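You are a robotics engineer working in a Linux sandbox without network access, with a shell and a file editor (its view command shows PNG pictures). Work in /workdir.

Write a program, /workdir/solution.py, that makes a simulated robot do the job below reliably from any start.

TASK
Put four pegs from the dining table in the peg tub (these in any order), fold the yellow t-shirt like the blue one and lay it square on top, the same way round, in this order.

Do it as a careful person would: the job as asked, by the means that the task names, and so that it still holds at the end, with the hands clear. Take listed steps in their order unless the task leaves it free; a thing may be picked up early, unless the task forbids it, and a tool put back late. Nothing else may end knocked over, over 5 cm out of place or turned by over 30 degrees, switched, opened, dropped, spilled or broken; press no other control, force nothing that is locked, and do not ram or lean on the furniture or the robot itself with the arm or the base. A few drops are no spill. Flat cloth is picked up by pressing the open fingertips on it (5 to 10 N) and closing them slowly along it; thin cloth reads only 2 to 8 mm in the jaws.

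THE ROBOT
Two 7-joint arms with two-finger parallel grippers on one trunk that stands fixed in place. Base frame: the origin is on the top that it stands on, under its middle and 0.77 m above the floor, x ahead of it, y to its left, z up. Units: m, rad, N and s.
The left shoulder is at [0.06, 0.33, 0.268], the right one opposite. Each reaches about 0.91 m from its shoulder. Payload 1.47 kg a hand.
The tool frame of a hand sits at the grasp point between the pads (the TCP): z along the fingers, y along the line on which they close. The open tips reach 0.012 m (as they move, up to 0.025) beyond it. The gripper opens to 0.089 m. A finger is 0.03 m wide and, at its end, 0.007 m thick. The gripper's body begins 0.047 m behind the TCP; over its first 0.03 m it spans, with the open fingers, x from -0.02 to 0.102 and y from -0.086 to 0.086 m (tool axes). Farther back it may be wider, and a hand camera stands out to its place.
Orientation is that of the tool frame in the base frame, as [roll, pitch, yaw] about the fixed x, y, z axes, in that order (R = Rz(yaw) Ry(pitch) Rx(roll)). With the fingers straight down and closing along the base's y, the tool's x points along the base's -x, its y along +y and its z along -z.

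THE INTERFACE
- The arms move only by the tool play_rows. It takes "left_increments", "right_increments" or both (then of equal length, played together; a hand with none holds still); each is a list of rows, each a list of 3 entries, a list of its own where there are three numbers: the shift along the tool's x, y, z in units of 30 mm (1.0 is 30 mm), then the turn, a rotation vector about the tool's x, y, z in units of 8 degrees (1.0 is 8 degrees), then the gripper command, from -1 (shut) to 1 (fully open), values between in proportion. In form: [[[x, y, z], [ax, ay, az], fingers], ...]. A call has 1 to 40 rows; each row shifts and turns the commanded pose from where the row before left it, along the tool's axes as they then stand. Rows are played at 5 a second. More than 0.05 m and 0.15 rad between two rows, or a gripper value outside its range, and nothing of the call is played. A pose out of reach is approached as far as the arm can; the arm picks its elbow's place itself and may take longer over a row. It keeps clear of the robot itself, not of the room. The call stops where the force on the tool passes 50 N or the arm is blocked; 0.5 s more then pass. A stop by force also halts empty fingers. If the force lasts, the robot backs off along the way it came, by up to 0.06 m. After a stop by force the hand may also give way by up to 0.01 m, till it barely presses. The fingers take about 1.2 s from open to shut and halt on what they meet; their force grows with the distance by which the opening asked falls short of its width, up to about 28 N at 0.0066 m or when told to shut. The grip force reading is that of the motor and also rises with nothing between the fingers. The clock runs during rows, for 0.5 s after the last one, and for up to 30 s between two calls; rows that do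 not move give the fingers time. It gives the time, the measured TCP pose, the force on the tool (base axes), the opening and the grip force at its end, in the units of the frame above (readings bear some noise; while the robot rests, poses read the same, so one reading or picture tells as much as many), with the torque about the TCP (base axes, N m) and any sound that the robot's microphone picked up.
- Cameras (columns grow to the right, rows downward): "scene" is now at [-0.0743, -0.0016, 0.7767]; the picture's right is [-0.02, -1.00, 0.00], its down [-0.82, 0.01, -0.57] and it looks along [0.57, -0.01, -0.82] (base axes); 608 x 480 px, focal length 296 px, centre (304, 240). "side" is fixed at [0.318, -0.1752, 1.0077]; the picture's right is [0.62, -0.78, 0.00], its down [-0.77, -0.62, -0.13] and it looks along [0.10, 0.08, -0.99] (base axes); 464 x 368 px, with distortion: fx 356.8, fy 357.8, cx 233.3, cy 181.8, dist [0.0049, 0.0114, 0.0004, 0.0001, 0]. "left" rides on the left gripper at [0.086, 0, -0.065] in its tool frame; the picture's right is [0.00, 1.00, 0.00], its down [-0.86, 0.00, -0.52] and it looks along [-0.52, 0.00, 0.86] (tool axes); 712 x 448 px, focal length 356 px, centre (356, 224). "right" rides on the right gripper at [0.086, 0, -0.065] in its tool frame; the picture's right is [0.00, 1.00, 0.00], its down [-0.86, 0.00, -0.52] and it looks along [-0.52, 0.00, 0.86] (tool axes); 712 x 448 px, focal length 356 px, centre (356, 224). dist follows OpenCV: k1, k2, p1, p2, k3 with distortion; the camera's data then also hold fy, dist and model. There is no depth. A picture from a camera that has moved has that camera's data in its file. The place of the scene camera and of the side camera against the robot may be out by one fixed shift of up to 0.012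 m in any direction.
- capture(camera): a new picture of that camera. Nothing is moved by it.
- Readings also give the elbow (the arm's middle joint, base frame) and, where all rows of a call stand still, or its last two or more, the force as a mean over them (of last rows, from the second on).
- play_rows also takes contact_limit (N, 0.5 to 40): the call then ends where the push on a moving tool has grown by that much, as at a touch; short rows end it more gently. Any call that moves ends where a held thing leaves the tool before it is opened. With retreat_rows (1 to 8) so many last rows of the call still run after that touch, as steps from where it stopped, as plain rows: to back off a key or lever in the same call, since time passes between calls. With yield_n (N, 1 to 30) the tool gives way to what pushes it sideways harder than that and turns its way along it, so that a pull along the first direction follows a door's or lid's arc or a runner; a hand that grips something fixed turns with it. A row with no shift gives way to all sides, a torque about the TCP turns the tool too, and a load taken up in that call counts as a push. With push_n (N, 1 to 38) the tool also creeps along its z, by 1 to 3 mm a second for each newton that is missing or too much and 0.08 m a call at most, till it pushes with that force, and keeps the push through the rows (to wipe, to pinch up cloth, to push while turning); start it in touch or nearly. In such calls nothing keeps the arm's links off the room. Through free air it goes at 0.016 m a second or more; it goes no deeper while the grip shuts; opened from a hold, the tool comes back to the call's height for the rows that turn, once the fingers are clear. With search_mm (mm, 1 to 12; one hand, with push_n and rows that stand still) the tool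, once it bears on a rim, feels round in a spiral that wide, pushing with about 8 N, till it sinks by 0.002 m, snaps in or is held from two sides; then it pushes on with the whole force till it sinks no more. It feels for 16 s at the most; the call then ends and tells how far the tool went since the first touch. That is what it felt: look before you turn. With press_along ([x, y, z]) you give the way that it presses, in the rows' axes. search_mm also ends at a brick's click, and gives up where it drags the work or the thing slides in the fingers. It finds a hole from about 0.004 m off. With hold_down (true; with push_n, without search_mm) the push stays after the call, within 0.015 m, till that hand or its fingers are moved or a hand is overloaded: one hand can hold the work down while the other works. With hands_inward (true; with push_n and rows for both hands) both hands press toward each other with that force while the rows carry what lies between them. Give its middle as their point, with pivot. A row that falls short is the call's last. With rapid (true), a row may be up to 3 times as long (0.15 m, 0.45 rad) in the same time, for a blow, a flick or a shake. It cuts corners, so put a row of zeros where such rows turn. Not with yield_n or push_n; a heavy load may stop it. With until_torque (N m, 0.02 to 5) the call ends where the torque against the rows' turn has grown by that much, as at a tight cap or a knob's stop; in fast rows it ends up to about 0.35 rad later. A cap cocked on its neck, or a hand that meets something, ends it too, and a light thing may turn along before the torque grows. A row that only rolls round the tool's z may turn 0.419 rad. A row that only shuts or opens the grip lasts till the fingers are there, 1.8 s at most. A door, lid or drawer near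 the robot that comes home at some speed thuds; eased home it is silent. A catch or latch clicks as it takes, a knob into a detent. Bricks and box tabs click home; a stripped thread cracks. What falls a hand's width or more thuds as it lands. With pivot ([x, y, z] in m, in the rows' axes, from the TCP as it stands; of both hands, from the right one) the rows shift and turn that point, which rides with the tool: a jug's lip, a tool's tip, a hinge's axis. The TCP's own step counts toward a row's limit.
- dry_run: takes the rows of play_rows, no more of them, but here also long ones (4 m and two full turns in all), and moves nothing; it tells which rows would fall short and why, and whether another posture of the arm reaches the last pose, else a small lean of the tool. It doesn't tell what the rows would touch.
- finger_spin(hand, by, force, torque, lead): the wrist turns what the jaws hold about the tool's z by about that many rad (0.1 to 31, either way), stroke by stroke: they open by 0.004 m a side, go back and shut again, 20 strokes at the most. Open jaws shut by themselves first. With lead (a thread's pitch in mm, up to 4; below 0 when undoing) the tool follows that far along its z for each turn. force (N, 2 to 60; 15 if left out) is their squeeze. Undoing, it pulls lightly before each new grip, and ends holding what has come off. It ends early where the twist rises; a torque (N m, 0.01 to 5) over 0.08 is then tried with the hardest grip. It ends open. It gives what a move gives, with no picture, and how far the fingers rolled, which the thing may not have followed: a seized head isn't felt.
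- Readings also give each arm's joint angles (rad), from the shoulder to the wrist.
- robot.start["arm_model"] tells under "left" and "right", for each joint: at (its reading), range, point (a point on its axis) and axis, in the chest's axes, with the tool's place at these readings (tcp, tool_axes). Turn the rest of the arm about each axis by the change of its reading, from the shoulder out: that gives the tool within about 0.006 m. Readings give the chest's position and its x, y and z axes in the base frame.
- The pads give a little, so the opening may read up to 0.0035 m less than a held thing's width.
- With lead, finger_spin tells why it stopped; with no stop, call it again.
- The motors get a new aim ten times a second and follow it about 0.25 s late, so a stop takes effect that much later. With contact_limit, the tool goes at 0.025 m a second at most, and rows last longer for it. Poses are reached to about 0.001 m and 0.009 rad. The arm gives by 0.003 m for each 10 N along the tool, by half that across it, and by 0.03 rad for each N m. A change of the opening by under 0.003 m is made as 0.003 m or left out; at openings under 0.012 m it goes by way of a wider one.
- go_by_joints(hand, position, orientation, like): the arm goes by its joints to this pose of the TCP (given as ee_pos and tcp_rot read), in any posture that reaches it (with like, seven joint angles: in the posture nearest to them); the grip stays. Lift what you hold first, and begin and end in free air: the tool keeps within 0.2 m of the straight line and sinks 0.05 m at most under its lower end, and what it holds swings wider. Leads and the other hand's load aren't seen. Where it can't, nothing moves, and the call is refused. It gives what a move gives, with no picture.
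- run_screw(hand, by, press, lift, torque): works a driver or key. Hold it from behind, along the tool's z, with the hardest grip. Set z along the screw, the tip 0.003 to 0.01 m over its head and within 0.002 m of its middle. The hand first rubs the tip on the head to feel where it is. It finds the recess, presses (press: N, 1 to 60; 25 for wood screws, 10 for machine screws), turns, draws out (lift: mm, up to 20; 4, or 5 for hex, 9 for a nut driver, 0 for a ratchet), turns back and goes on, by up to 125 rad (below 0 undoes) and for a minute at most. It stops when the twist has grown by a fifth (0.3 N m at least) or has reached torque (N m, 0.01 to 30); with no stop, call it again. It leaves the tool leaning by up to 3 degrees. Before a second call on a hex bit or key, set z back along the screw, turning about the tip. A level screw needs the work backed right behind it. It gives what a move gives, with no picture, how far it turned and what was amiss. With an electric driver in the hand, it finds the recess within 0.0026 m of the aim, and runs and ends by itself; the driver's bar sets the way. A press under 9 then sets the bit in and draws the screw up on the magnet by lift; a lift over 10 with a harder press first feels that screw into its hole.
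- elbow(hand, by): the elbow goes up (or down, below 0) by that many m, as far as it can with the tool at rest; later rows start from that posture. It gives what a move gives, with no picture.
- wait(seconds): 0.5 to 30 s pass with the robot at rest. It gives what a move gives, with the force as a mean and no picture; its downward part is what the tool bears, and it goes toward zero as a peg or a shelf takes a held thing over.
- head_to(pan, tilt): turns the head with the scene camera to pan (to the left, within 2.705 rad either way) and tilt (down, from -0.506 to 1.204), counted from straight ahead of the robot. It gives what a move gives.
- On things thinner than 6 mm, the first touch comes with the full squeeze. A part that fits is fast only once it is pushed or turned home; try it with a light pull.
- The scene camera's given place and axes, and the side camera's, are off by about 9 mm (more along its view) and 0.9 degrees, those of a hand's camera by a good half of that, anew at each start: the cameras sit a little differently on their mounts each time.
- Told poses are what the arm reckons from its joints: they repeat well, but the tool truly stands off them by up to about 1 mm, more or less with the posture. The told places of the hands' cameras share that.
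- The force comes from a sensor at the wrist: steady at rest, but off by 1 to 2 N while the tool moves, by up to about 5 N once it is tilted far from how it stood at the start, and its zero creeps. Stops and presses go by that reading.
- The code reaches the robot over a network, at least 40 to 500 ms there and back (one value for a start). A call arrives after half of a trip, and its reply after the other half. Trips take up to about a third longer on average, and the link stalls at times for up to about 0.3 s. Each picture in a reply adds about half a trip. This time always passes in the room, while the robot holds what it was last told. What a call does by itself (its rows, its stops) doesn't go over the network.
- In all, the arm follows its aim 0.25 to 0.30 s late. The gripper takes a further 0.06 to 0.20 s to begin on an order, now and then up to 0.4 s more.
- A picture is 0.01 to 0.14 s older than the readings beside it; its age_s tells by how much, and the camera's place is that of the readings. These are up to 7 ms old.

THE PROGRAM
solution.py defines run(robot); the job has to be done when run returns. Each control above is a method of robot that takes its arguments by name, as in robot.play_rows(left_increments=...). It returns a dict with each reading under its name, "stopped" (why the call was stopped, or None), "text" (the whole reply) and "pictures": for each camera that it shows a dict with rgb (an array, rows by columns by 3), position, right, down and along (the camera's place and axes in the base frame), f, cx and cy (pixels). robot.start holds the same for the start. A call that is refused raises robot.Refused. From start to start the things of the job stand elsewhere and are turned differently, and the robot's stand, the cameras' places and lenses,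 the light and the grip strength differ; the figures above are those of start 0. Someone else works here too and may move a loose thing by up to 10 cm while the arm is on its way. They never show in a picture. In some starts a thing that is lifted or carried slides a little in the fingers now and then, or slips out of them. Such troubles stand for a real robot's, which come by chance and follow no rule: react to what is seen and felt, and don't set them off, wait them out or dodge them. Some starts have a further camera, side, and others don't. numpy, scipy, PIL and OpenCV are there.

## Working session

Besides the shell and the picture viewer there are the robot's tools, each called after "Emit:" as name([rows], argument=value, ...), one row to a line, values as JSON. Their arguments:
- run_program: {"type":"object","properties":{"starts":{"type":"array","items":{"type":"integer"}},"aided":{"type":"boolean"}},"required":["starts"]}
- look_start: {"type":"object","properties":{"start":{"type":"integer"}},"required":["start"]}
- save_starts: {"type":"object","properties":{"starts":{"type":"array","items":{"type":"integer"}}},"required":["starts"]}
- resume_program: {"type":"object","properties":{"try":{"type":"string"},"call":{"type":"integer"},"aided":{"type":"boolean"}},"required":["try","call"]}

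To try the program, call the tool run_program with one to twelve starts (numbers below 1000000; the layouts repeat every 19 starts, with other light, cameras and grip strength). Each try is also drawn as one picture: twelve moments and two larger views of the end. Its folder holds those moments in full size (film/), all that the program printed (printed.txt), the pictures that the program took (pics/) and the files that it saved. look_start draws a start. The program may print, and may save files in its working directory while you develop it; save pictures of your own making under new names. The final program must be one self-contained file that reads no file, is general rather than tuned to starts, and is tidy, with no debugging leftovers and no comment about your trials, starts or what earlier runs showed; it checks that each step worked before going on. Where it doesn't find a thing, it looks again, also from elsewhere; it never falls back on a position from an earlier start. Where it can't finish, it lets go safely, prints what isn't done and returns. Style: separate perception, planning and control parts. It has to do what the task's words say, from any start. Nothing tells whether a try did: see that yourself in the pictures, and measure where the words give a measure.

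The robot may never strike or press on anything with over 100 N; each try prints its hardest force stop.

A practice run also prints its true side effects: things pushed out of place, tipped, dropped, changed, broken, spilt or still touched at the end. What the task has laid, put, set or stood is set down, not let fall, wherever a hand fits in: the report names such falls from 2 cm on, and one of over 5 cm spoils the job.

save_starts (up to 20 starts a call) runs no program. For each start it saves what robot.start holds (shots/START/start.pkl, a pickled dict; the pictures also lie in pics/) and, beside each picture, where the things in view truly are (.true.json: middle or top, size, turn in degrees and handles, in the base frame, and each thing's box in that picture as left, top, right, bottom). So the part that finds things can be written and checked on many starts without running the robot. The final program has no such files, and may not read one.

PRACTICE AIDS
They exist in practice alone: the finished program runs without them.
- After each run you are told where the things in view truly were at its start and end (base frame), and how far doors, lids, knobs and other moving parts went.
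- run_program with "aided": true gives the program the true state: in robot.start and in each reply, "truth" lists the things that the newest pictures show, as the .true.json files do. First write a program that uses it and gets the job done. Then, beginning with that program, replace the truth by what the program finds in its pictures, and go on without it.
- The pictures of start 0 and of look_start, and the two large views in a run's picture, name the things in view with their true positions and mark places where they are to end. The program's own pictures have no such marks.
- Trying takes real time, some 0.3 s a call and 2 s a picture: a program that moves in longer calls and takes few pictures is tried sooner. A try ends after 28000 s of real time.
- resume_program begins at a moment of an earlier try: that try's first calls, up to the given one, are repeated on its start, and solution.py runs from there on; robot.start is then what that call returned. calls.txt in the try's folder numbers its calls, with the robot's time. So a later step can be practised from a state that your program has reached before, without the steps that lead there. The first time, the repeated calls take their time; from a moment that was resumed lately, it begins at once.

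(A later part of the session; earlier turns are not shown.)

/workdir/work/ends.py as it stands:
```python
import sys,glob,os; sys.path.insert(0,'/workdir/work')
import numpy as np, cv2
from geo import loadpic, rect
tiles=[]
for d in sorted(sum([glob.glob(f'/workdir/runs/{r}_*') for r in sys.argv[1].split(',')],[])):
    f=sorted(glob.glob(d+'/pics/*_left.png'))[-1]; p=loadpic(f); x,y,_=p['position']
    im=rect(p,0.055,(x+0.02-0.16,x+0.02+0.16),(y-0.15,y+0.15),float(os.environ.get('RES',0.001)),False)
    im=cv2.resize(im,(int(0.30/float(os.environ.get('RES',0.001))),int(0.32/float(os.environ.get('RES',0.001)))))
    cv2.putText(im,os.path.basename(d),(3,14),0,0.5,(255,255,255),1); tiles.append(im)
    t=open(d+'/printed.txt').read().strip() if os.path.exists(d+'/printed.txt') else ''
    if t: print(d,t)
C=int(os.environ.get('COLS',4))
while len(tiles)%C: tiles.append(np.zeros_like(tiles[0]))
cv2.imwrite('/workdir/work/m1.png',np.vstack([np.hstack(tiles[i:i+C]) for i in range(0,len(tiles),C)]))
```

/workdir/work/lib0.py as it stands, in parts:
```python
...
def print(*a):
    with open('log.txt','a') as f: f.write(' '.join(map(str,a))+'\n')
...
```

View /workdir/work/m1.png

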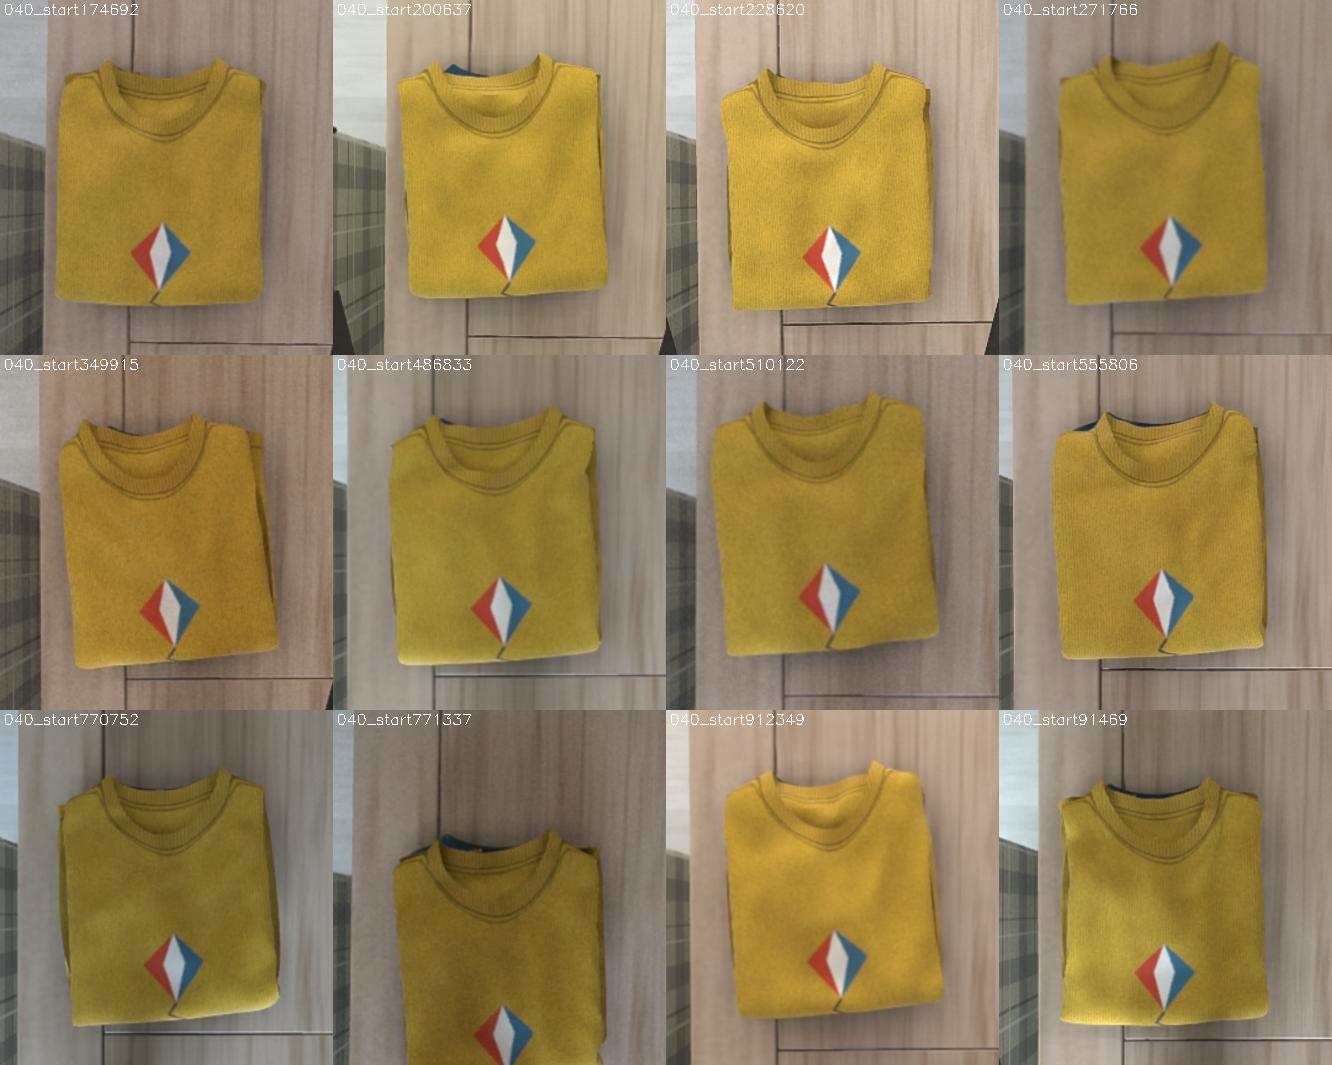

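```bash
cd /workdir; python3 - <<'E'
s=open('src/c_see.py').read(); b=open('src/b_see.py').read()
open('src/b_see.py','w').write(b.rstrip('\n')+'\n'); open('src/c_see.py','w').write('\n\n'+s.lstrip('\n'))
E
python3 work/build.py final; diff solution.py work/final_040.py; python3 - <<'E'
import re,glob,random
s=open('/workdir/solution.py').read()
print([s[:m.start()].count('\n')+1 for m in re.finditer(r'\n{4,}',s)], [l for l in s.split('\n') if l!=l.rstrip()])
used={int(d.split('start')[-1]) for d in glob.glob('/workdir/runs/*_start*')}
random.seed(41); out=[]
for lay in [0,1,2,4,5,8,14]+random.sample(range(19),5):
    while True:
        n=random.randrange(1000,52000)*19+lay
        if n not in used: out.append(n); break
print(out,[n%19 for n in out])
E
cp solution.py work/final_041.py; rm -rf work/src_v5; cp -r src work/src_v5; grep -n "#" solution.py
```

```text
1319 lines
long lines []
255a256
> 
[] []
[499168, 738626, 878334, 371948, 707660, 363649, 496579, 930005, 969390, 736751, 30614, 329151] [0, 1, 2, 4, 5, 8, 14, 12, 10, 7, 5, 14]
45:# ---------------------------------------------------------------- geometry
108:# ---------------------------------------------------------------- perception
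110:COLOURS = {  # middle hue and tolerance in degrees, least saturation
118:FINGERTIP_SLOPE = 0.1  # the fingers show only this far below a hand camera's axis, and lower
486:# ---------------------------------------------------------------- planning
495:FOLD_LOOP = 0.028  # cloth that goes into the round of the cross fold
498:SHOULDER_SPREAD = 0.004  # each hand goes outward by this much to keep the shoulders taut
501:LAY_SLACK = 0.009  # the hands go past their places by this much to draw the laid shirt straight
836:# ---------------------------------------------------------------- control
838:LAST_STROKE = 0.014  # the fingers shut in one step from here, as a short last step may be left out
1001:# ---------------------------------------------------------------- the job
1032:    # ------------------------------------------------------------ looking
1108:    # ------------------------------------------------------------ pegs
1205:    # ------------------------------------------------------------ the shirt
1282:    # ------------------------------------------------------------ the whole
```

View /workdir/runs/040_start349915/film.png

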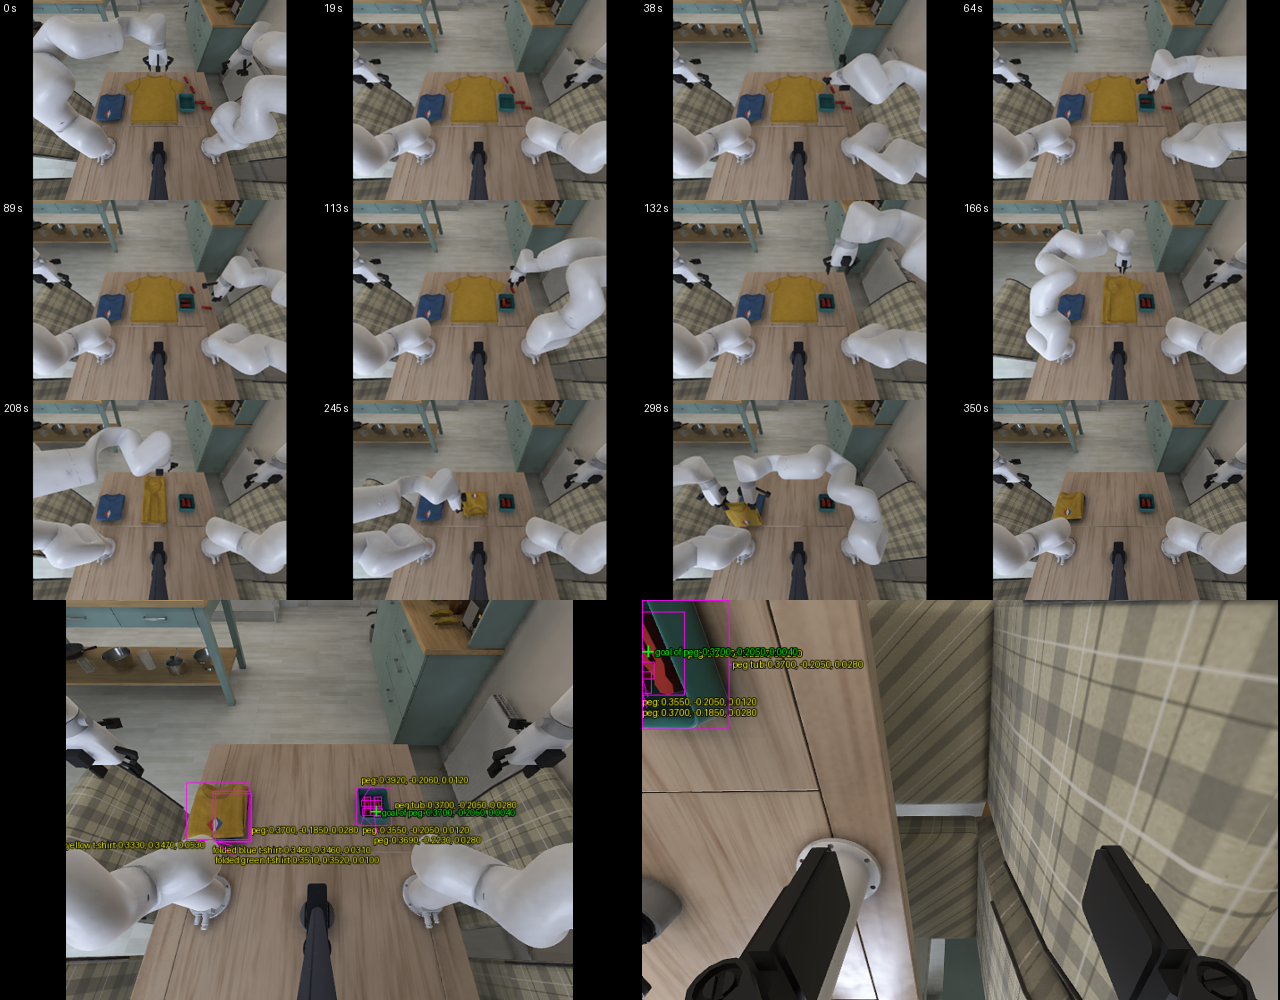

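Emit:
run_program(starts=[499168,738626,878334,371948,707660,363649,496579,930005,969390,736751,30614,329151])

```text
start 499168: the program ran to its end; ended at 446 s after 226 calls; force stops 0; side effects: none; picture: runs/041_start499168/film.png
truly, at the start (base frame, m): peg middle [0.68, -0.358, 0.008], turned 27.0 degrees; line tub top [0.329, -0.211, 0.004], turned 96.0 degrees; peg middle [0.564, -0.305, 0.008], turned -77.0 degrees; peg middle [0.684, -0.21, 0.008], turned -173.0 degrees; peg middle [0.371, -0.33, 0.008], turned 70.0 degrees; yellow t-shirt middle [0.507, 0.03, 0.002], its own corners (two of the hem, then the upper outer ends) [[0.276, -0.136, 0.002], [0.275, 0.197, 0.002], [0.622, 0.283, 0.003], [0.622, -0.222, 0.003]], the middle of its top edge [0.71, 0.03, 0.002], 100% lying open; peg tub middle [0.329, -0.211, 0.028], turned 96.0 degrees; folded blue t-shirt middle [0.4, 0.335, 0.031], turned -89.0 degrees; folded green t-shirt middle [0.406, 0.341, 0.01], turned -92.0 degrees
truly, at the end (base frame, m): peg middle [0.352, -0.21, 0.012], turned 94.0 degrees; line tub top [0.329, -0.211, 0.004], turned 96.0 degrees; peg middle [0.312, -0.212, 0.012], turned 96.0 degrees; peg middle [0.328, -0.19, 0.028], turned -176.0 degrees; peg middle [0.332, -0.228, 0.028], turned 6.0 degrees; yellow t-shirt middle [0.39, 0.335, 0.052], its own corners (two of the hem, then the upper outer ends) [[0.488, 0.363, 0.052], [0.495, 0.3, 0.049], [0.414, 0.378, 0.056], [0.386, 0.373, 0.05]], the middle of its top edge [0.497, 0.342, 0.047], 28% lying open; folded blue t-shirt middle [0.401, 0.335, 0.031], turned -89.0 degrees; folded green t-shirt middle [0.406, 0.341, 0.01], turned -92.0 degrees; peg tub middle [0.329, -0.211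, 0.028], turned 96.0 degrees

start 738626: the program ran to its end; ended at 443 s after 222 calls; force stops 0; side effects: none; picture: runs/041_start738626/film.png
truly, at the start (base frame, m): peg middle [0.57, -0.306, 0.008], turned -50.0 degrees; line tub top [0.227, -0.268, 0.004], turned 90.0 degrees; peg middle [0.396, -0.295, 0.008], turned 107.0 degrees; peg middle [0.132, -0.168, 0.008], turned 155.0 degrees; peg middle [0.471, -0.308, 0.008], turned -154.0 degrees; yellow t-shirt middle [0.407, -0.02, 0.002], its own corners (two of the hem, then the upper outer ends) [[0.176, -0.186, 0.002], [0.175, 0.147, 0.002], [0.522, 0.233, 0.003], [0.522, -0.272, 0.003]], the middle of its top edge [0.61, -0.02, 0.002], 100% lying open; peg tub middle [0.227, -0.268, 0.028], turned 90.0 degrees
truly, at the end (base frame, m): peg middle [0.253, -0.269, 0.012], turned -89.0 degrees; line tub top [0.229, -0.269, 0.004], turned 90.0 degrees; peg middle [0.212, -0.267, 0.012], turned 84.0 degrees; peg middle [0.232, -0.249, 0.028], turned 179.0 degrees; peg middle [0.229, -0.287, 0.028], turned -1.0 degrees; yellow t-shirt middle [0.283, 0.29, 0.053], its own corners (two of the hem, then the upper outer ends) [[0.386, 0.322, 0.052], [0.396, 0.26, 0.05], [0.292, 0.337, 0.054], [0.283, 0.302, 0.047]], the middle of its top edge [0.384, 0.29, 0.049], 27% lying open; folded blue t-shirt middle [0.294, 0.286, 0.031], turned -87.0 degrees; folded green t-shirt middle [0.298, 0.292, 0.01], turned -90.0 degrees; peg tub middle [0.229, -0.269, 0.028], turned 90.0 degrees

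start 878334: the program ran to its end; ended at 387 s after 206 calls; force stops 0; side effects: none; picture: runs/041_start878334/film.png
truly, at the start (base frame, m): peg middle [0.414, -0.317, 0.008], turned 94.0 degrees; line tub top [0.336, -0.207, 0.004], turned 91.0 degrees; peg middle [0.63, -0.247, 0.008], turned 48.0 degrees; peg middle [0.632, -0.332, 0.008], turned 89.0 degrees; peg middle [0.456, -0.287, 0.008], turned -97.0 degrees; yellow t-shirt middle [0.457, 0.03, 0.002], its own corners (two of the hem, then the upper outer ends) [[0.226, -0.136, 0.002], [0.225, 0.197, 0.002], [0.572, 0.283, 0.003], [0.572, -0.222, 0.003]], the middle of its top edge [0.66, 0.03, 0.002], 100% lying open; peg tub middle [0.336, -0.207, 0.028], turned 91.0 degrees; folded blue t-shirt middle [0.345, 0.319, 0.031], turned -89.0 degrees; folded green t-shirt middle [0.35, 0.325, 0.01], turned -91.0 degrees
truly, at the end (base frame, m): peg middle [0.36, -0.205, 0.012], turned -87.0 degrees; line tub top [0.336, -0.207, 0.004], turned 91.0 degrees; peg middle [0.321, -0.207, 0.012], turned -88.0 degrees; peg middle [0.336, -0.187, 0.028], turned 2.0 degrees; peg middle [0.338, -0.226, 0.028], turned 2.0 degrees; yellow t-shirt middle [0.338, 0.318, 0.052], its own corners (two of the hem, then the upper outer ends) [[0.443, 0.367, 0.051], [0.441, 0.293, 0.051], [0.348, 0.36, 0.055], [0.336, 0.338, 0.046]], the middle of its top edge [0.444, 0.317, 0.05], 28% lying open; folded blue t-shirt middle [0.346, 0.319, 0.031], turned -89.0 degrees; folded green t-shirt middle [0.35, 0.325, 0.01], turned -91.0 degrees; peg tub middle [0.336, -0.207, 0.028], turned 91.0 degrees

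start 371948: the program ran to its end; ended at 413 s after 216 calls; force stops 0; side effects: none; picture: runs/041_start371948/film.png
truly, at the start (base frame, m): peg middle [0.128, -0.001, 0.008], turned 15.0 degrees; line tub top [0.223, -0.213, 0.004], turned 85.0 degrees; peg middle [0.455, -0.348, 0.008], turned -87.0 degrees; peg middle [0.599, -0.307, 0.008], turned 111.0 degrees; peg middle [0.35, -0.319, 0.008], turned 70.0 degrees; yellow t-shirt middle [0.457, 0.03, 0.002], its own corners (two of the hem, then the upper outer ends) [[0.226, -0.137, 0.002], [0.226, 0.196, 0.002], [0.572, 0.282, 0.003], [0.572, -0.222, 0.003]], the middle of its top edge [0.66, 0.03, 0.002], 100% lying open; peg tub middle [0.223, -0.213, 0.028], turned 85.0 degrees
truly, at the end (base frame, m): peg middle [0.248, -0.214, 0.012], turned 82.0 degrees; line tub top [0.223, -0.213, 0.004], turned 85.0 degrees; peg middle [0.205, -0.213, 0.012], turned -94.0 degrees; peg middle [0.226, -0.193, 0.028], turned -3.0 degrees; peg middle [0.221, -0.231, 0.028], turned -4.0 degrees; yellow t-shirt middle [0.336, 0.342, 0.053], its own corners (two of the hem, then the upper outer ends) [[0.437, 0.382, 0.046], [0.431, 0.323, 0.05], [0.355, 0.386, 0.057], [0.358, 0.293, 0.051]], the middle of its top edge [0.441, 0.343, 0.043], 27% lying open; folded blue t-shirt middle [0.351, 0.343, 0.031], turned -87.0 degrees; folded green t-shirt middle [0.356, 0.35, 0.01], turned -89.0 degrees; peg tub middle [0.223, -0.213, 0.028], turned 85.0 degrees

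start 707660: the program ran to its end; ended at 389 s after 225 calls; force stops 0; side effects: none; picture: runs/041_start707660/film.png
truly, at the start (base frame, m): peg middle [0.565, -0.303, 0.008], turned -3.0 degrees; line tub top [0.266, -0.263, 0.004], turned 91.0 degrees; peg middle [0.649, -0.225, 0.008], turned 76.0 degrees; peg middle [0.488, -0.381, 0.008], turned 154.0 degrees; peg middle [0.39, -0.282, 0.008], turned 46.0 degrees; yellow t-shirt middle [0.457, -0.02, 0.002], its own corners (two of the hem, then the upper outer ends) [[0.226, -0.186, 0.002], [0.225, 0.147, 0.002], [0.572, 0.233, 0.003], [0.572, -0.272, 0.003]], the middle of its top edge [0.66, -0.02, 0.002], 100% lying open; folded blue t-shirt middle [0.343, 0.275, 0.031], turned -89.0 degrees; peg tub middle [0.266, -0.263, 0.028], turned 91.0 degrees; folded green t-shirt middle [0.348, 0.282, 0.01], turned -91.0 degrees
truly, at the end (base frame, m): peg middle [0.292, -0.261, 0.012], turned 90.0 degrees; line tub top [0.267, -0.263, 0.004], turned 91.0 degrees; peg middle [0.25, -0.264, 0.012], turned 91.0 degrees; peg middle [0.269, -0.242, 0.028], turned 179.0 degrees; peg middle [0.268, -0.28, 0.028], turned 1.0 degrees; yellow t-shirt middle [0.331, 0.277, 0.052], its own corners (two of the hem, then the upper outer ends) [[0.421, 0.303, 0.051], [0.428, 0.241, 0.049], [0.349, 0.327, 0.055], [0.37, 0.232, 0.051]], the middle of its top edge [0.44, 0.282, 0.043], 28% lying open; folded blue t-shirt middle [0.343, 0.275, 0.031], turned -89.0 degrees; folded green t-shirt middle [0.348, 0.282, 0.01], turned -91.0 degrees; peg tub middle [0.267, -0.263, 0.028], turned 91.0 degrees

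start 363649: the program ran to its end; ended at 393 s after 226 calls; force stops 0; side effects: none; picture: runs/041_start363649/film.png
truly, at the start (base frame, m): peg middle [0.66, -0.261, 0.008], turned 103.0 degrees; line tub top [0.318, -0.213, 0.004], turned 84.0 degrees; peg middle [0.125, -0.063, 0.008], turned 18.0 degrees; peg middle [0.543, -0.343, 0.008], turned 112.0 degrees; peg middle [0.635, -0.338, 0.008], turned 14.0 degrees; yellow t-shirt middle [0.457, 0.03, 0.002], its own corners (two of the hem, then the upper outer ends) [[0.226, -0.137, 0.002], [0.226, 0.196, 0.002], [0.572, 0.282, 0.003], [0.572, -0.222, 0.003]], the middle of its top edge [0.66, 0.03, 0.002], 100% lying open; peg tub middle [0.318, -0.213, 0.028], turned 84.0 degrees
truly, at the end (base frame, m): peg middle [0.34, -0.216, 0.012], turned -95.0 degrees; line tub top [0.318, -0.213, 0.004], turned 84.0 degrees; peg middle [0.301, -0.212, 0.012], turned 85.0 degrees; peg middle [0.319, -0.192, 0.028], turned 172.0 degrees; peg middle [0.315, -0.23, 0.028], turned -4.0 degrees; yellow t-shirt middle [0.342, 0.346, 0.053], its own corners (two of the hem, then the upper outer ends) [[0.448, 0.372, 0.051], [0.446, 0.304, 0.049], [0.362, 0.395, 0.055], [0.32, 0.39, 0.051]], the middle of its top edge [0.452, 0.359, 0.05], 26% lying open; folded blue t-shirt middle [0.356, 0.342, 0.031], turned -90.0 degrees; folded green t-shirt middle [0.362, 0.348, 0.01], turned -92.0 degrees; peg tub middle [0.318, -0.213, 0.028], turned 84.0 degrees

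start 496579: the program ran to its end; ended at 376 s after 216 calls; force stops 0; side effects: none; picture: runs/041_start496579/film.png
truly, at the start (base frame, m): peg middle [0.422, -0.195, 0.008], turned 92.0 degrees; line tub top [0.219, -0.21, 0.004], turned 78.0 degrees; peg middle [0.566, -0.272, 0.008], turned 170.0 degrees; peg middle [0.414, -0.335, 0.008], turned 76.0 degrees; peg middle [0.539, -0.373, 0.008], turned 158.0 degrees; yellow t-shirt middle [0.457, 0.03, 0.002], its own corners (two of the hem, then the upper outer ends) [[0.226, -0.136, 0.002], [0.225, 0.197, 0.002], [0.572, 0.283, 0.003], [0.572, -0.222, 0.003]], the middle of its top edge [0.66, 0.03, 0.002], 100% lying open; folded blue t-shirt middle [0.345, 0.322, 0.031], turned -89.0 degrees; folded green t-shirt middle [0.35, 0.328, 0.01], turned -91.0 degrees; peg tub middle [0.219, -0.21, 0.028], turned 78.0 degrees
truly, at the end (base frame, m): peg middle [0.242, -0.213, 0.012], turned 76.0 degrees; line tub top [0.22, -0.208, 0.004], turned 78.0 degrees; peg middle [0.202, -0.207, 0.012], turned -98.0 degrees; peg middle [0.224, -0.187, 0.028], turned -10.0 degrees; peg middle [0.214, -0.225, 0.028], turned 166.0 degrees; yellow t-shirt middle [0.34, 0.327, 0.053], its own corners (two of the hem, then the upper outer ends) [[0.452, 0.354, 0.052], [0.44, 0.297, 0.052], [0.356, 0.391, 0.056], [0.327, 0.362, 0.052]], the middle of its top edge [0.443, 0.323, 0.05], 26% lying open; folded blue t-shirt middle [0.345, 0.322, 0.031], turned -89.0 degrees; folded green t-shirt middle [0.35, 0.328, 0.01], turned -91.0 degrees; peg tub middle [0.22, -0.208, 0.028], turned 78.0 degrees

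start 930005: the program ran to its end; ended at 352 s after 206 calls; force stops 0; side effects: none; picture: runs/041_start930005/film.png
truly, at the start (base frame, m): peg middle [0.329, -0.363, 0.008], turned 82.0 degrees; line tub top [0.317, -0.219, 0.004], turned 95.0 degrees; peg middle [0.559, -0.317, 0.008], turned 135.0 degrees; peg middle [0.647, -0.243, 0.008], turned 178.0 degrees; peg middle [0.478, -0.265, 0.008], turned -65.0 degrees; yellow t-shirt middle [0.457, 0.03, 0.002], its own corners (two of the hem, then the upper outer ends) [[0.226, -0.136, 0.002], [0.225, 0.197, 0.002], [0.572, 0.283, 0.003], [0.572, -0.222, 0.003]], the middle of its top edge [0.66, 0.03, 0.002], 100% lying open; peg tub middle [0.317, -0.219, 0.028], turned 95.0 degrees
truly, at the end (base frame, m): peg middle [0.34, -0.221, 0.012], turned -83.0 degrees; line tub top [0.317, -0.219, 0.004], turned 96.0 degrees; peg middle [0.301, -0.223, 0.012], turned -85.0 degrees; peg middle [0.316, -0.199, 0.028], turned 6.0 degrees; peg middle [0.316, -0.237, 0.028], turned 6.0 degrees; yellow t-shirt middle [0.333, 0.339, 0.052], its own corners (two of the hem, then the upper outer ends) [[0.442, 0.381, 0.051], [0.446, 0.312, 0.049], [0.34, 0.385, 0.062], [0.324, 0.384, 0.051]], the middle of its top edge [0.437, 0.34, 0.05], 27% lying open; folded blue t-shirt middle [0.346, 0.337, 0.031], turned -90.0 degrees; folded green t-shirt middle [0.351, 0.343, 0.01], turned -92.0 degrees; peg tub middle [0.317, -0.219, 0.028], turned 96.0 degrees

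start 969390: the program ran to its end; ended at 402 s after 206 calls; force stops 0; side effects: none; picture: runs/041_start969390/film.png
truly, at the start (base frame, m): peg middle [0.471, -0.251, 0.008], turned -44.0 degrees; line tub top [0.338, -0.214, 0.004], turned 100.0 degrees; peg middle [0.43, -0.352, 0.008], turned 97.0 degrees; peg middle [0.509, -0.364, 0.008], turned -84.0 degrees; peg middle [0.361, -0.344, 0.008], turned 85.0 degrees; yellow t-shirt middle [0.457, 0.03, 0.002], its own corners (two of the hem, then the upper outer ends) [[0.226, -0.137, 0.002], [0.226, 0.196, 0.002], [0.572, 0.282, 0.003], [0.572, -0.222, 0.003]], the middle of its top edge [0.66, 0.03, 0.002], 100% lying open; peg tub middle [0.338, -0.214, 0.028], turned 100.0 degrees
truly, at the end (base frame, m): peg middle [0.36, -0.21, 0.012], turned -78.0 degrees; line tub top [0.339, -0.214, 0.004], turned 100.0 degrees; peg middle [0.323, -0.218, 0.012], turned 100.0 degrees; peg middle [0.334, -0.196, 0.028], turned 12.0 degrees; peg middle [0.342, -0.233, 0.028], turned 9.0 degrees; yellow t-shirt middle [0.366, 0.356, 0.053], its own corners (two of the hem, then the upper outer ends) [[0.467, 0.384, 0.048], [0.462, 0.326, 0.05], [0.382, 0.396, 0.054], [0.384, 0.365, 0.047]], the middle of its top edge [0.481, 0.359, 0.043], 27% lying open; folded blue t-shirt middle [0.369, 0.345, 0.031], turned -86.0 degrees; folded green t-shirt middle [0.373, 0.352, 0.01], turned -89.0 degrees; peg tub middle [0.339, -0.214, 0.028], turned 100.0 degrees

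start 736751: the program ran to its end; ended at 463 s after 210 calls; force stops 0; side effects: none; picture: runs/041_start736751/film.png
truly, at the start (base frame, m): peg middle [0.663, -0.365, 0.008], turned -154.0 degrees; line tub top [0.418, -0.265, 0.004], turned 95.0 degrees; peg middle [0.462, -0.404, 0.008], turned 94.0 degrees; peg middle [0.577, -0.382, 0.008], turned -44.0 degrees; peg middle [0.224, -0.116, 0.008], turned -85.0 degrees; yellow t-shirt middle [0.507, -0.02, 0.002], its own corners (two of the hem, then the upper outer ends) [[0.276, -0.187, 0.002], [0.276, 0.146, 0.002], [0.622, 0.232, 0.003], [0.622, -0.272, 0.003]], the middle of its top edge [0.71, -0.02, 0.002], 100% lying open; peg tub middle [0.418, -0.265, 0.028], turned 95.0 degrees; folded blue t-shirt middle [0.411, 0.281, 0.031], turned -88.0 degrees; folded green t-shirt middle [0.416, 0.287, 0.01], turned -90.0 degrees
truly, at the end (base frame, m): peg middle [0.44, -0.264, 0.012], turned 93.0 degrees; line tub top [0.419, -0.265, 0.004], turned 95.0 degrees; peg middle [0.401, -0.267, 0.012], turned -85.0 degrees; peg middle [0.416, -0.244, 0.028], turned -178.0 degrees; peg middle [0.42, -0.282, 0.028], turned -175.0 degrees; yellow t-shirt middle [0.393, 0.283, 0.053], its own corners (two of the hem, then the upper outer ends) [[0.496, 0.325, 0.048], [0.493, 0.258, 0.05], [0.418, 0.336, 0.056], [0.395, 0.313, 0.049]], the middle of its top edge [0.503, 0.289, 0.043], 27% lying open; folded blue t-shirt middle [0.412, 0.281, 0.031], turned -88.0 degrees; folded green t-shirt middle [0.416, 0.287, 0.01], turned -90.0 degrees; peg tub middle [0.419, -0.265, 0.028], turned 95.0 degrees

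start 30614: the program ran to its end; ended at 414 s after 236 calls; force stops 0; side effects: none; picture: runs/041_start30614/film.png
truly, at the start (base frame, m): peg middle [0.565, -0.303, 0.008], turned -3.0 degrees; line tub top [0.266, -0.263, 0.004], turned 91.0 degrees; peg middle [0.649, -0.225, 0.008], turned 76.0 degrees; peg middle [0.488, -0.381, 0.008], turned 154.0 degrees; peg middle [0.39, -0.282, 0.008], turned 46.0 degrees; yellow t-shirt middle [0.457, -0.02, 0.002], its own corners (two of the hem, then the upper outer ends) [[0.226, -0.186, 0.002], [0.225, 0.147, 0.002], [0.572, 0.233, 0.003], [0.572, -0.272, 0.003]], the middle of its top edge [0.66, -0.02, 0.002], 100% lying open; peg tub middle [0.266, -0.263, 0.028], turned 91.0 degrees; folded blue t-shirt middle [0.343, 0.275, 0.031], turned -89.0 degrees
truly, at the end (base frame, m): peg middle [0.288, -0.266, 0.012], turned 89.0 degrees; line tub top [0.267, -0.264, 0.004], turned 91.0 degrees; peg middle [0.249, -0.268, 0.012], turned 90.0 degrees; peg middle [0.266, -0.243, 0.028], turned 179.0 degrees; peg middle [0.267, -0.281, 0.028], turned 3.0 degrees; yellow t-shirt middle [0.332, 0.279, 0.052], its own corners (two of the hem, then the upper outer ends) [[0.429, 0.316, 0.047], [0.432, 0.249, 0.051], [0.358, 0.324, 0.055], [0.364, 0.256, 0.047]], the middle of its top edge [0.441, 0.272, 0.045], 28% lying open; folded blue t-shirt middle [0.343, 0.275, 0.031], turned -89.0 degrees; folded green t-shirt middle [0.348, 0.282, 0.01], turned -91.0 degrees; peg tub middle [0.267, -0.264, 0.028], turned 91.0 degrees

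start 329151: the program ran to its end; ended at 423 s after 216 calls; force stops 0; side effects: none; picture: runs/041_start329151/film.png
truly, at the start (base frame, m): peg middle [0.422, -0.195, 0.008], turned 92.0 degrees; line tub top [0.219, -0.21, 0.004], turned 78.0 degrees; peg middle [0.566, -0.272, 0.008], turned 170.0 degrees; peg middle [0.414, -0.335, 0.008], turned 76.0 degrees; peg middle [0.539, -0.373, 0.008], turned 158.0 degrees; yellow t-shirt middle [0.457, 0.03, 0.002], its own corners (two of the hem, then the upper outer ends) [[0.226, -0.137, 0.002], [0.226, 0.196, 0.002], [0.572, 0.282, 0.003], [0.572, -0.222, 0.003]], the middle of its top edge [0.66, 0.03, 0.002], 100% lying open; peg tub middle [0.219, -0.21, 0.028], turned 78.0 degrees; folded blue t-shirt middle [0.345, 0.322, 0.031], turned -89.0 degrees; folded green t-shirt middle [0.35, 0.328, 0.01], turned -92.0 degrees
truly, at the end (base frame, m): peg middle [0.24, -0.213, 0.012], turned 78.0 degrees; line tub top [0.219, -0.209, 0.004], turned 78.0 degrees; peg middle [0.202, -0.206, 0.012], turned 77.0 degrees; peg middle [0.224, -0.187, 0.028], turned 166.0 degrees; peg middle [0.214, -0.225, 0.028], turned 167.0 degrees; yellow t-shirt middle [0.332, 0.324, 0.053], its own corners (two of the hem, then the upper outer ends) [[0.437, 0.352, 0.05], [0.434, 0.299, 0.052], [0.352, 0.37, 0.054], [0.329, 0.347, 0.05]], the middle of its top edge [0.435, 0.332, 0.049], 27% lying open; folded blue t-shirt middle [0.346, 0.322, 0.031], turned -89.0 degrees; folded green t-shirt middle [0.351, 0.328, 0.01], turned -91.0 degrees; peg tub middle [0.219, -0.209, 0.028], turned 78.0 degrees
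```

```bash
cd /workdir; RES=0.0009 COLS=4 python3 work/ends.py 041; python3 work/measure.py 041 "499168:0.401,0.335,-89 738626:0.294,0.286,-87 878334:0.346,0.319,-89 371948:0.351,0.343,-87 707660:0.343,0.275,-89 363649:0.356,0.342,-90 496579:0.345,0.322,-89 930005:0.346,0.337,-90 969390:0.369,0.345,-86 736751:0.412,0.281,-88 30614:0.343,0.275,-89 329151:0.346,0.322,-89"; cat runs/04[01]_*/printed.txt | wc -c; cmp solution.py work/final_041.py && echo same
```

```text
  30614 size 0.225x0.185 off +0,+2 mm turn -2.4 far -2 near +2 corners 7 out 2 creased False | seen blue 0.218x0.177 off [-2. -0.] +1.1
 329151 size 0.223x0.181 off -5,+1 mm turn +0.7 far -8 near -1 corners 6 out 3 creased False | seen blue 0.219x0.177 off [-1.  1.] +1.0
 363649 size 0.223x0.183 off -4,+3 mm turn +1.6 far -7 near -1 corners 6 out 3 creased False | seen blue 0.218x0.176 off [-2.  1.] +0.7
 371948 size 0.218x0.182 off -6,-1 mm turn +0.0 far -12 near -1 corners 6 out 2 creased False | seen blue 0.217x0.175 off [-3.  1.] +0.9
 496579 size 0.222x0.179 off +4,+4 mm turn -1.0 far +0 near +7 corners 6 out 2 creased False | seen blue 0.218x0.175 off [-2.  0.] +1.0
 499168 size 0.224x0.189 off -1,+1 mm turn +1.5 far -4 near +2 corners 4 out 3 creased False | seen blue 0.216x0.175 off [-2.  3.] +0.2
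 707660 size 0.223x0.188 off -5,+3 mm turn +2.7 far -8 near -2 corners 9 out 3 creased False | seen blue 0.218x0.176 off [-3.  2.] +1.2
 736751 size 0.225x0.185 off -9,+2 mm turn +1.5 far -11 near -7 corners 11 out 3 creased False | seen blue 0.217x0.175 off [-5. -0.] +1.3
 738626 size 0.221x0.187 off -2,+4 mm turn +0.6 far -7 near +2 corners 6 out 2 creased False | seen blue 0.219x0.177 off [-1.  2.] +0.9
 878334 size 0.221x0.191 off +1,+1 mm turn +2.2 far -3 near +5 corners 5 out 2 creased False | seen blue 0.220x0.177 off [-3.  0.] +0.8
 930005 size 0.220x0.184 off -2,-0 mm turn +1.6 far -7 near +2 corners 5 out 2 creased False | seen blue 0.218x0.176 off [-1. -0.] +0.4
 969390 size 0.226x0.188 off +8,+10 mm turn -4.0 far +6 near +9 corners 18 out 3 creased False | seen blue 0.218x0.176 off [-4.  3.] +0.5
0
same
```

View /workdir/work/m1.png

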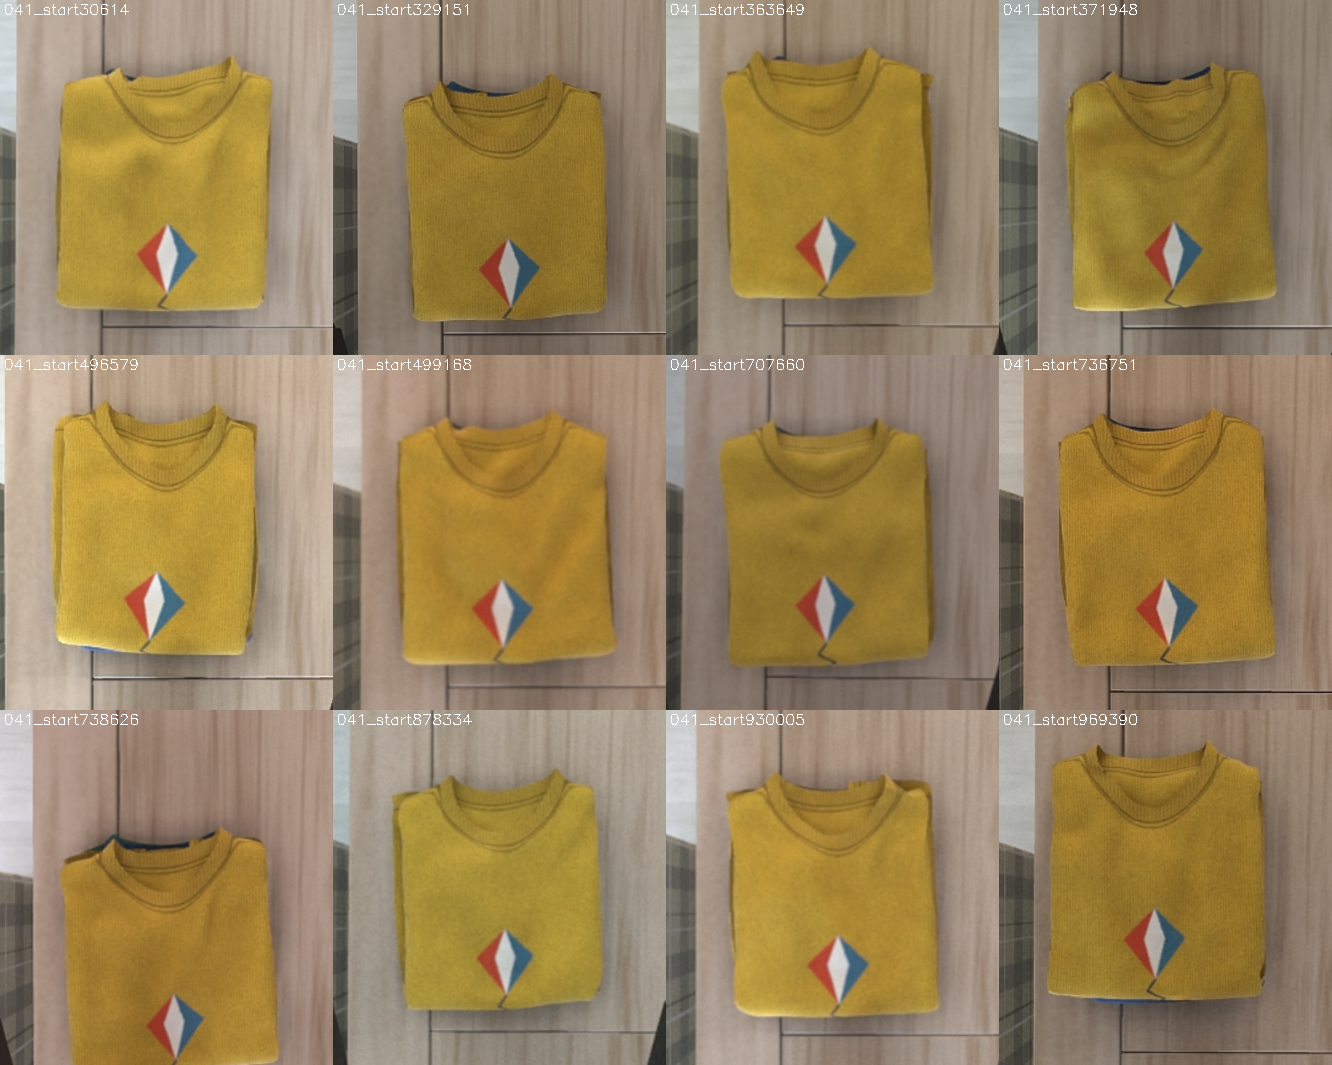

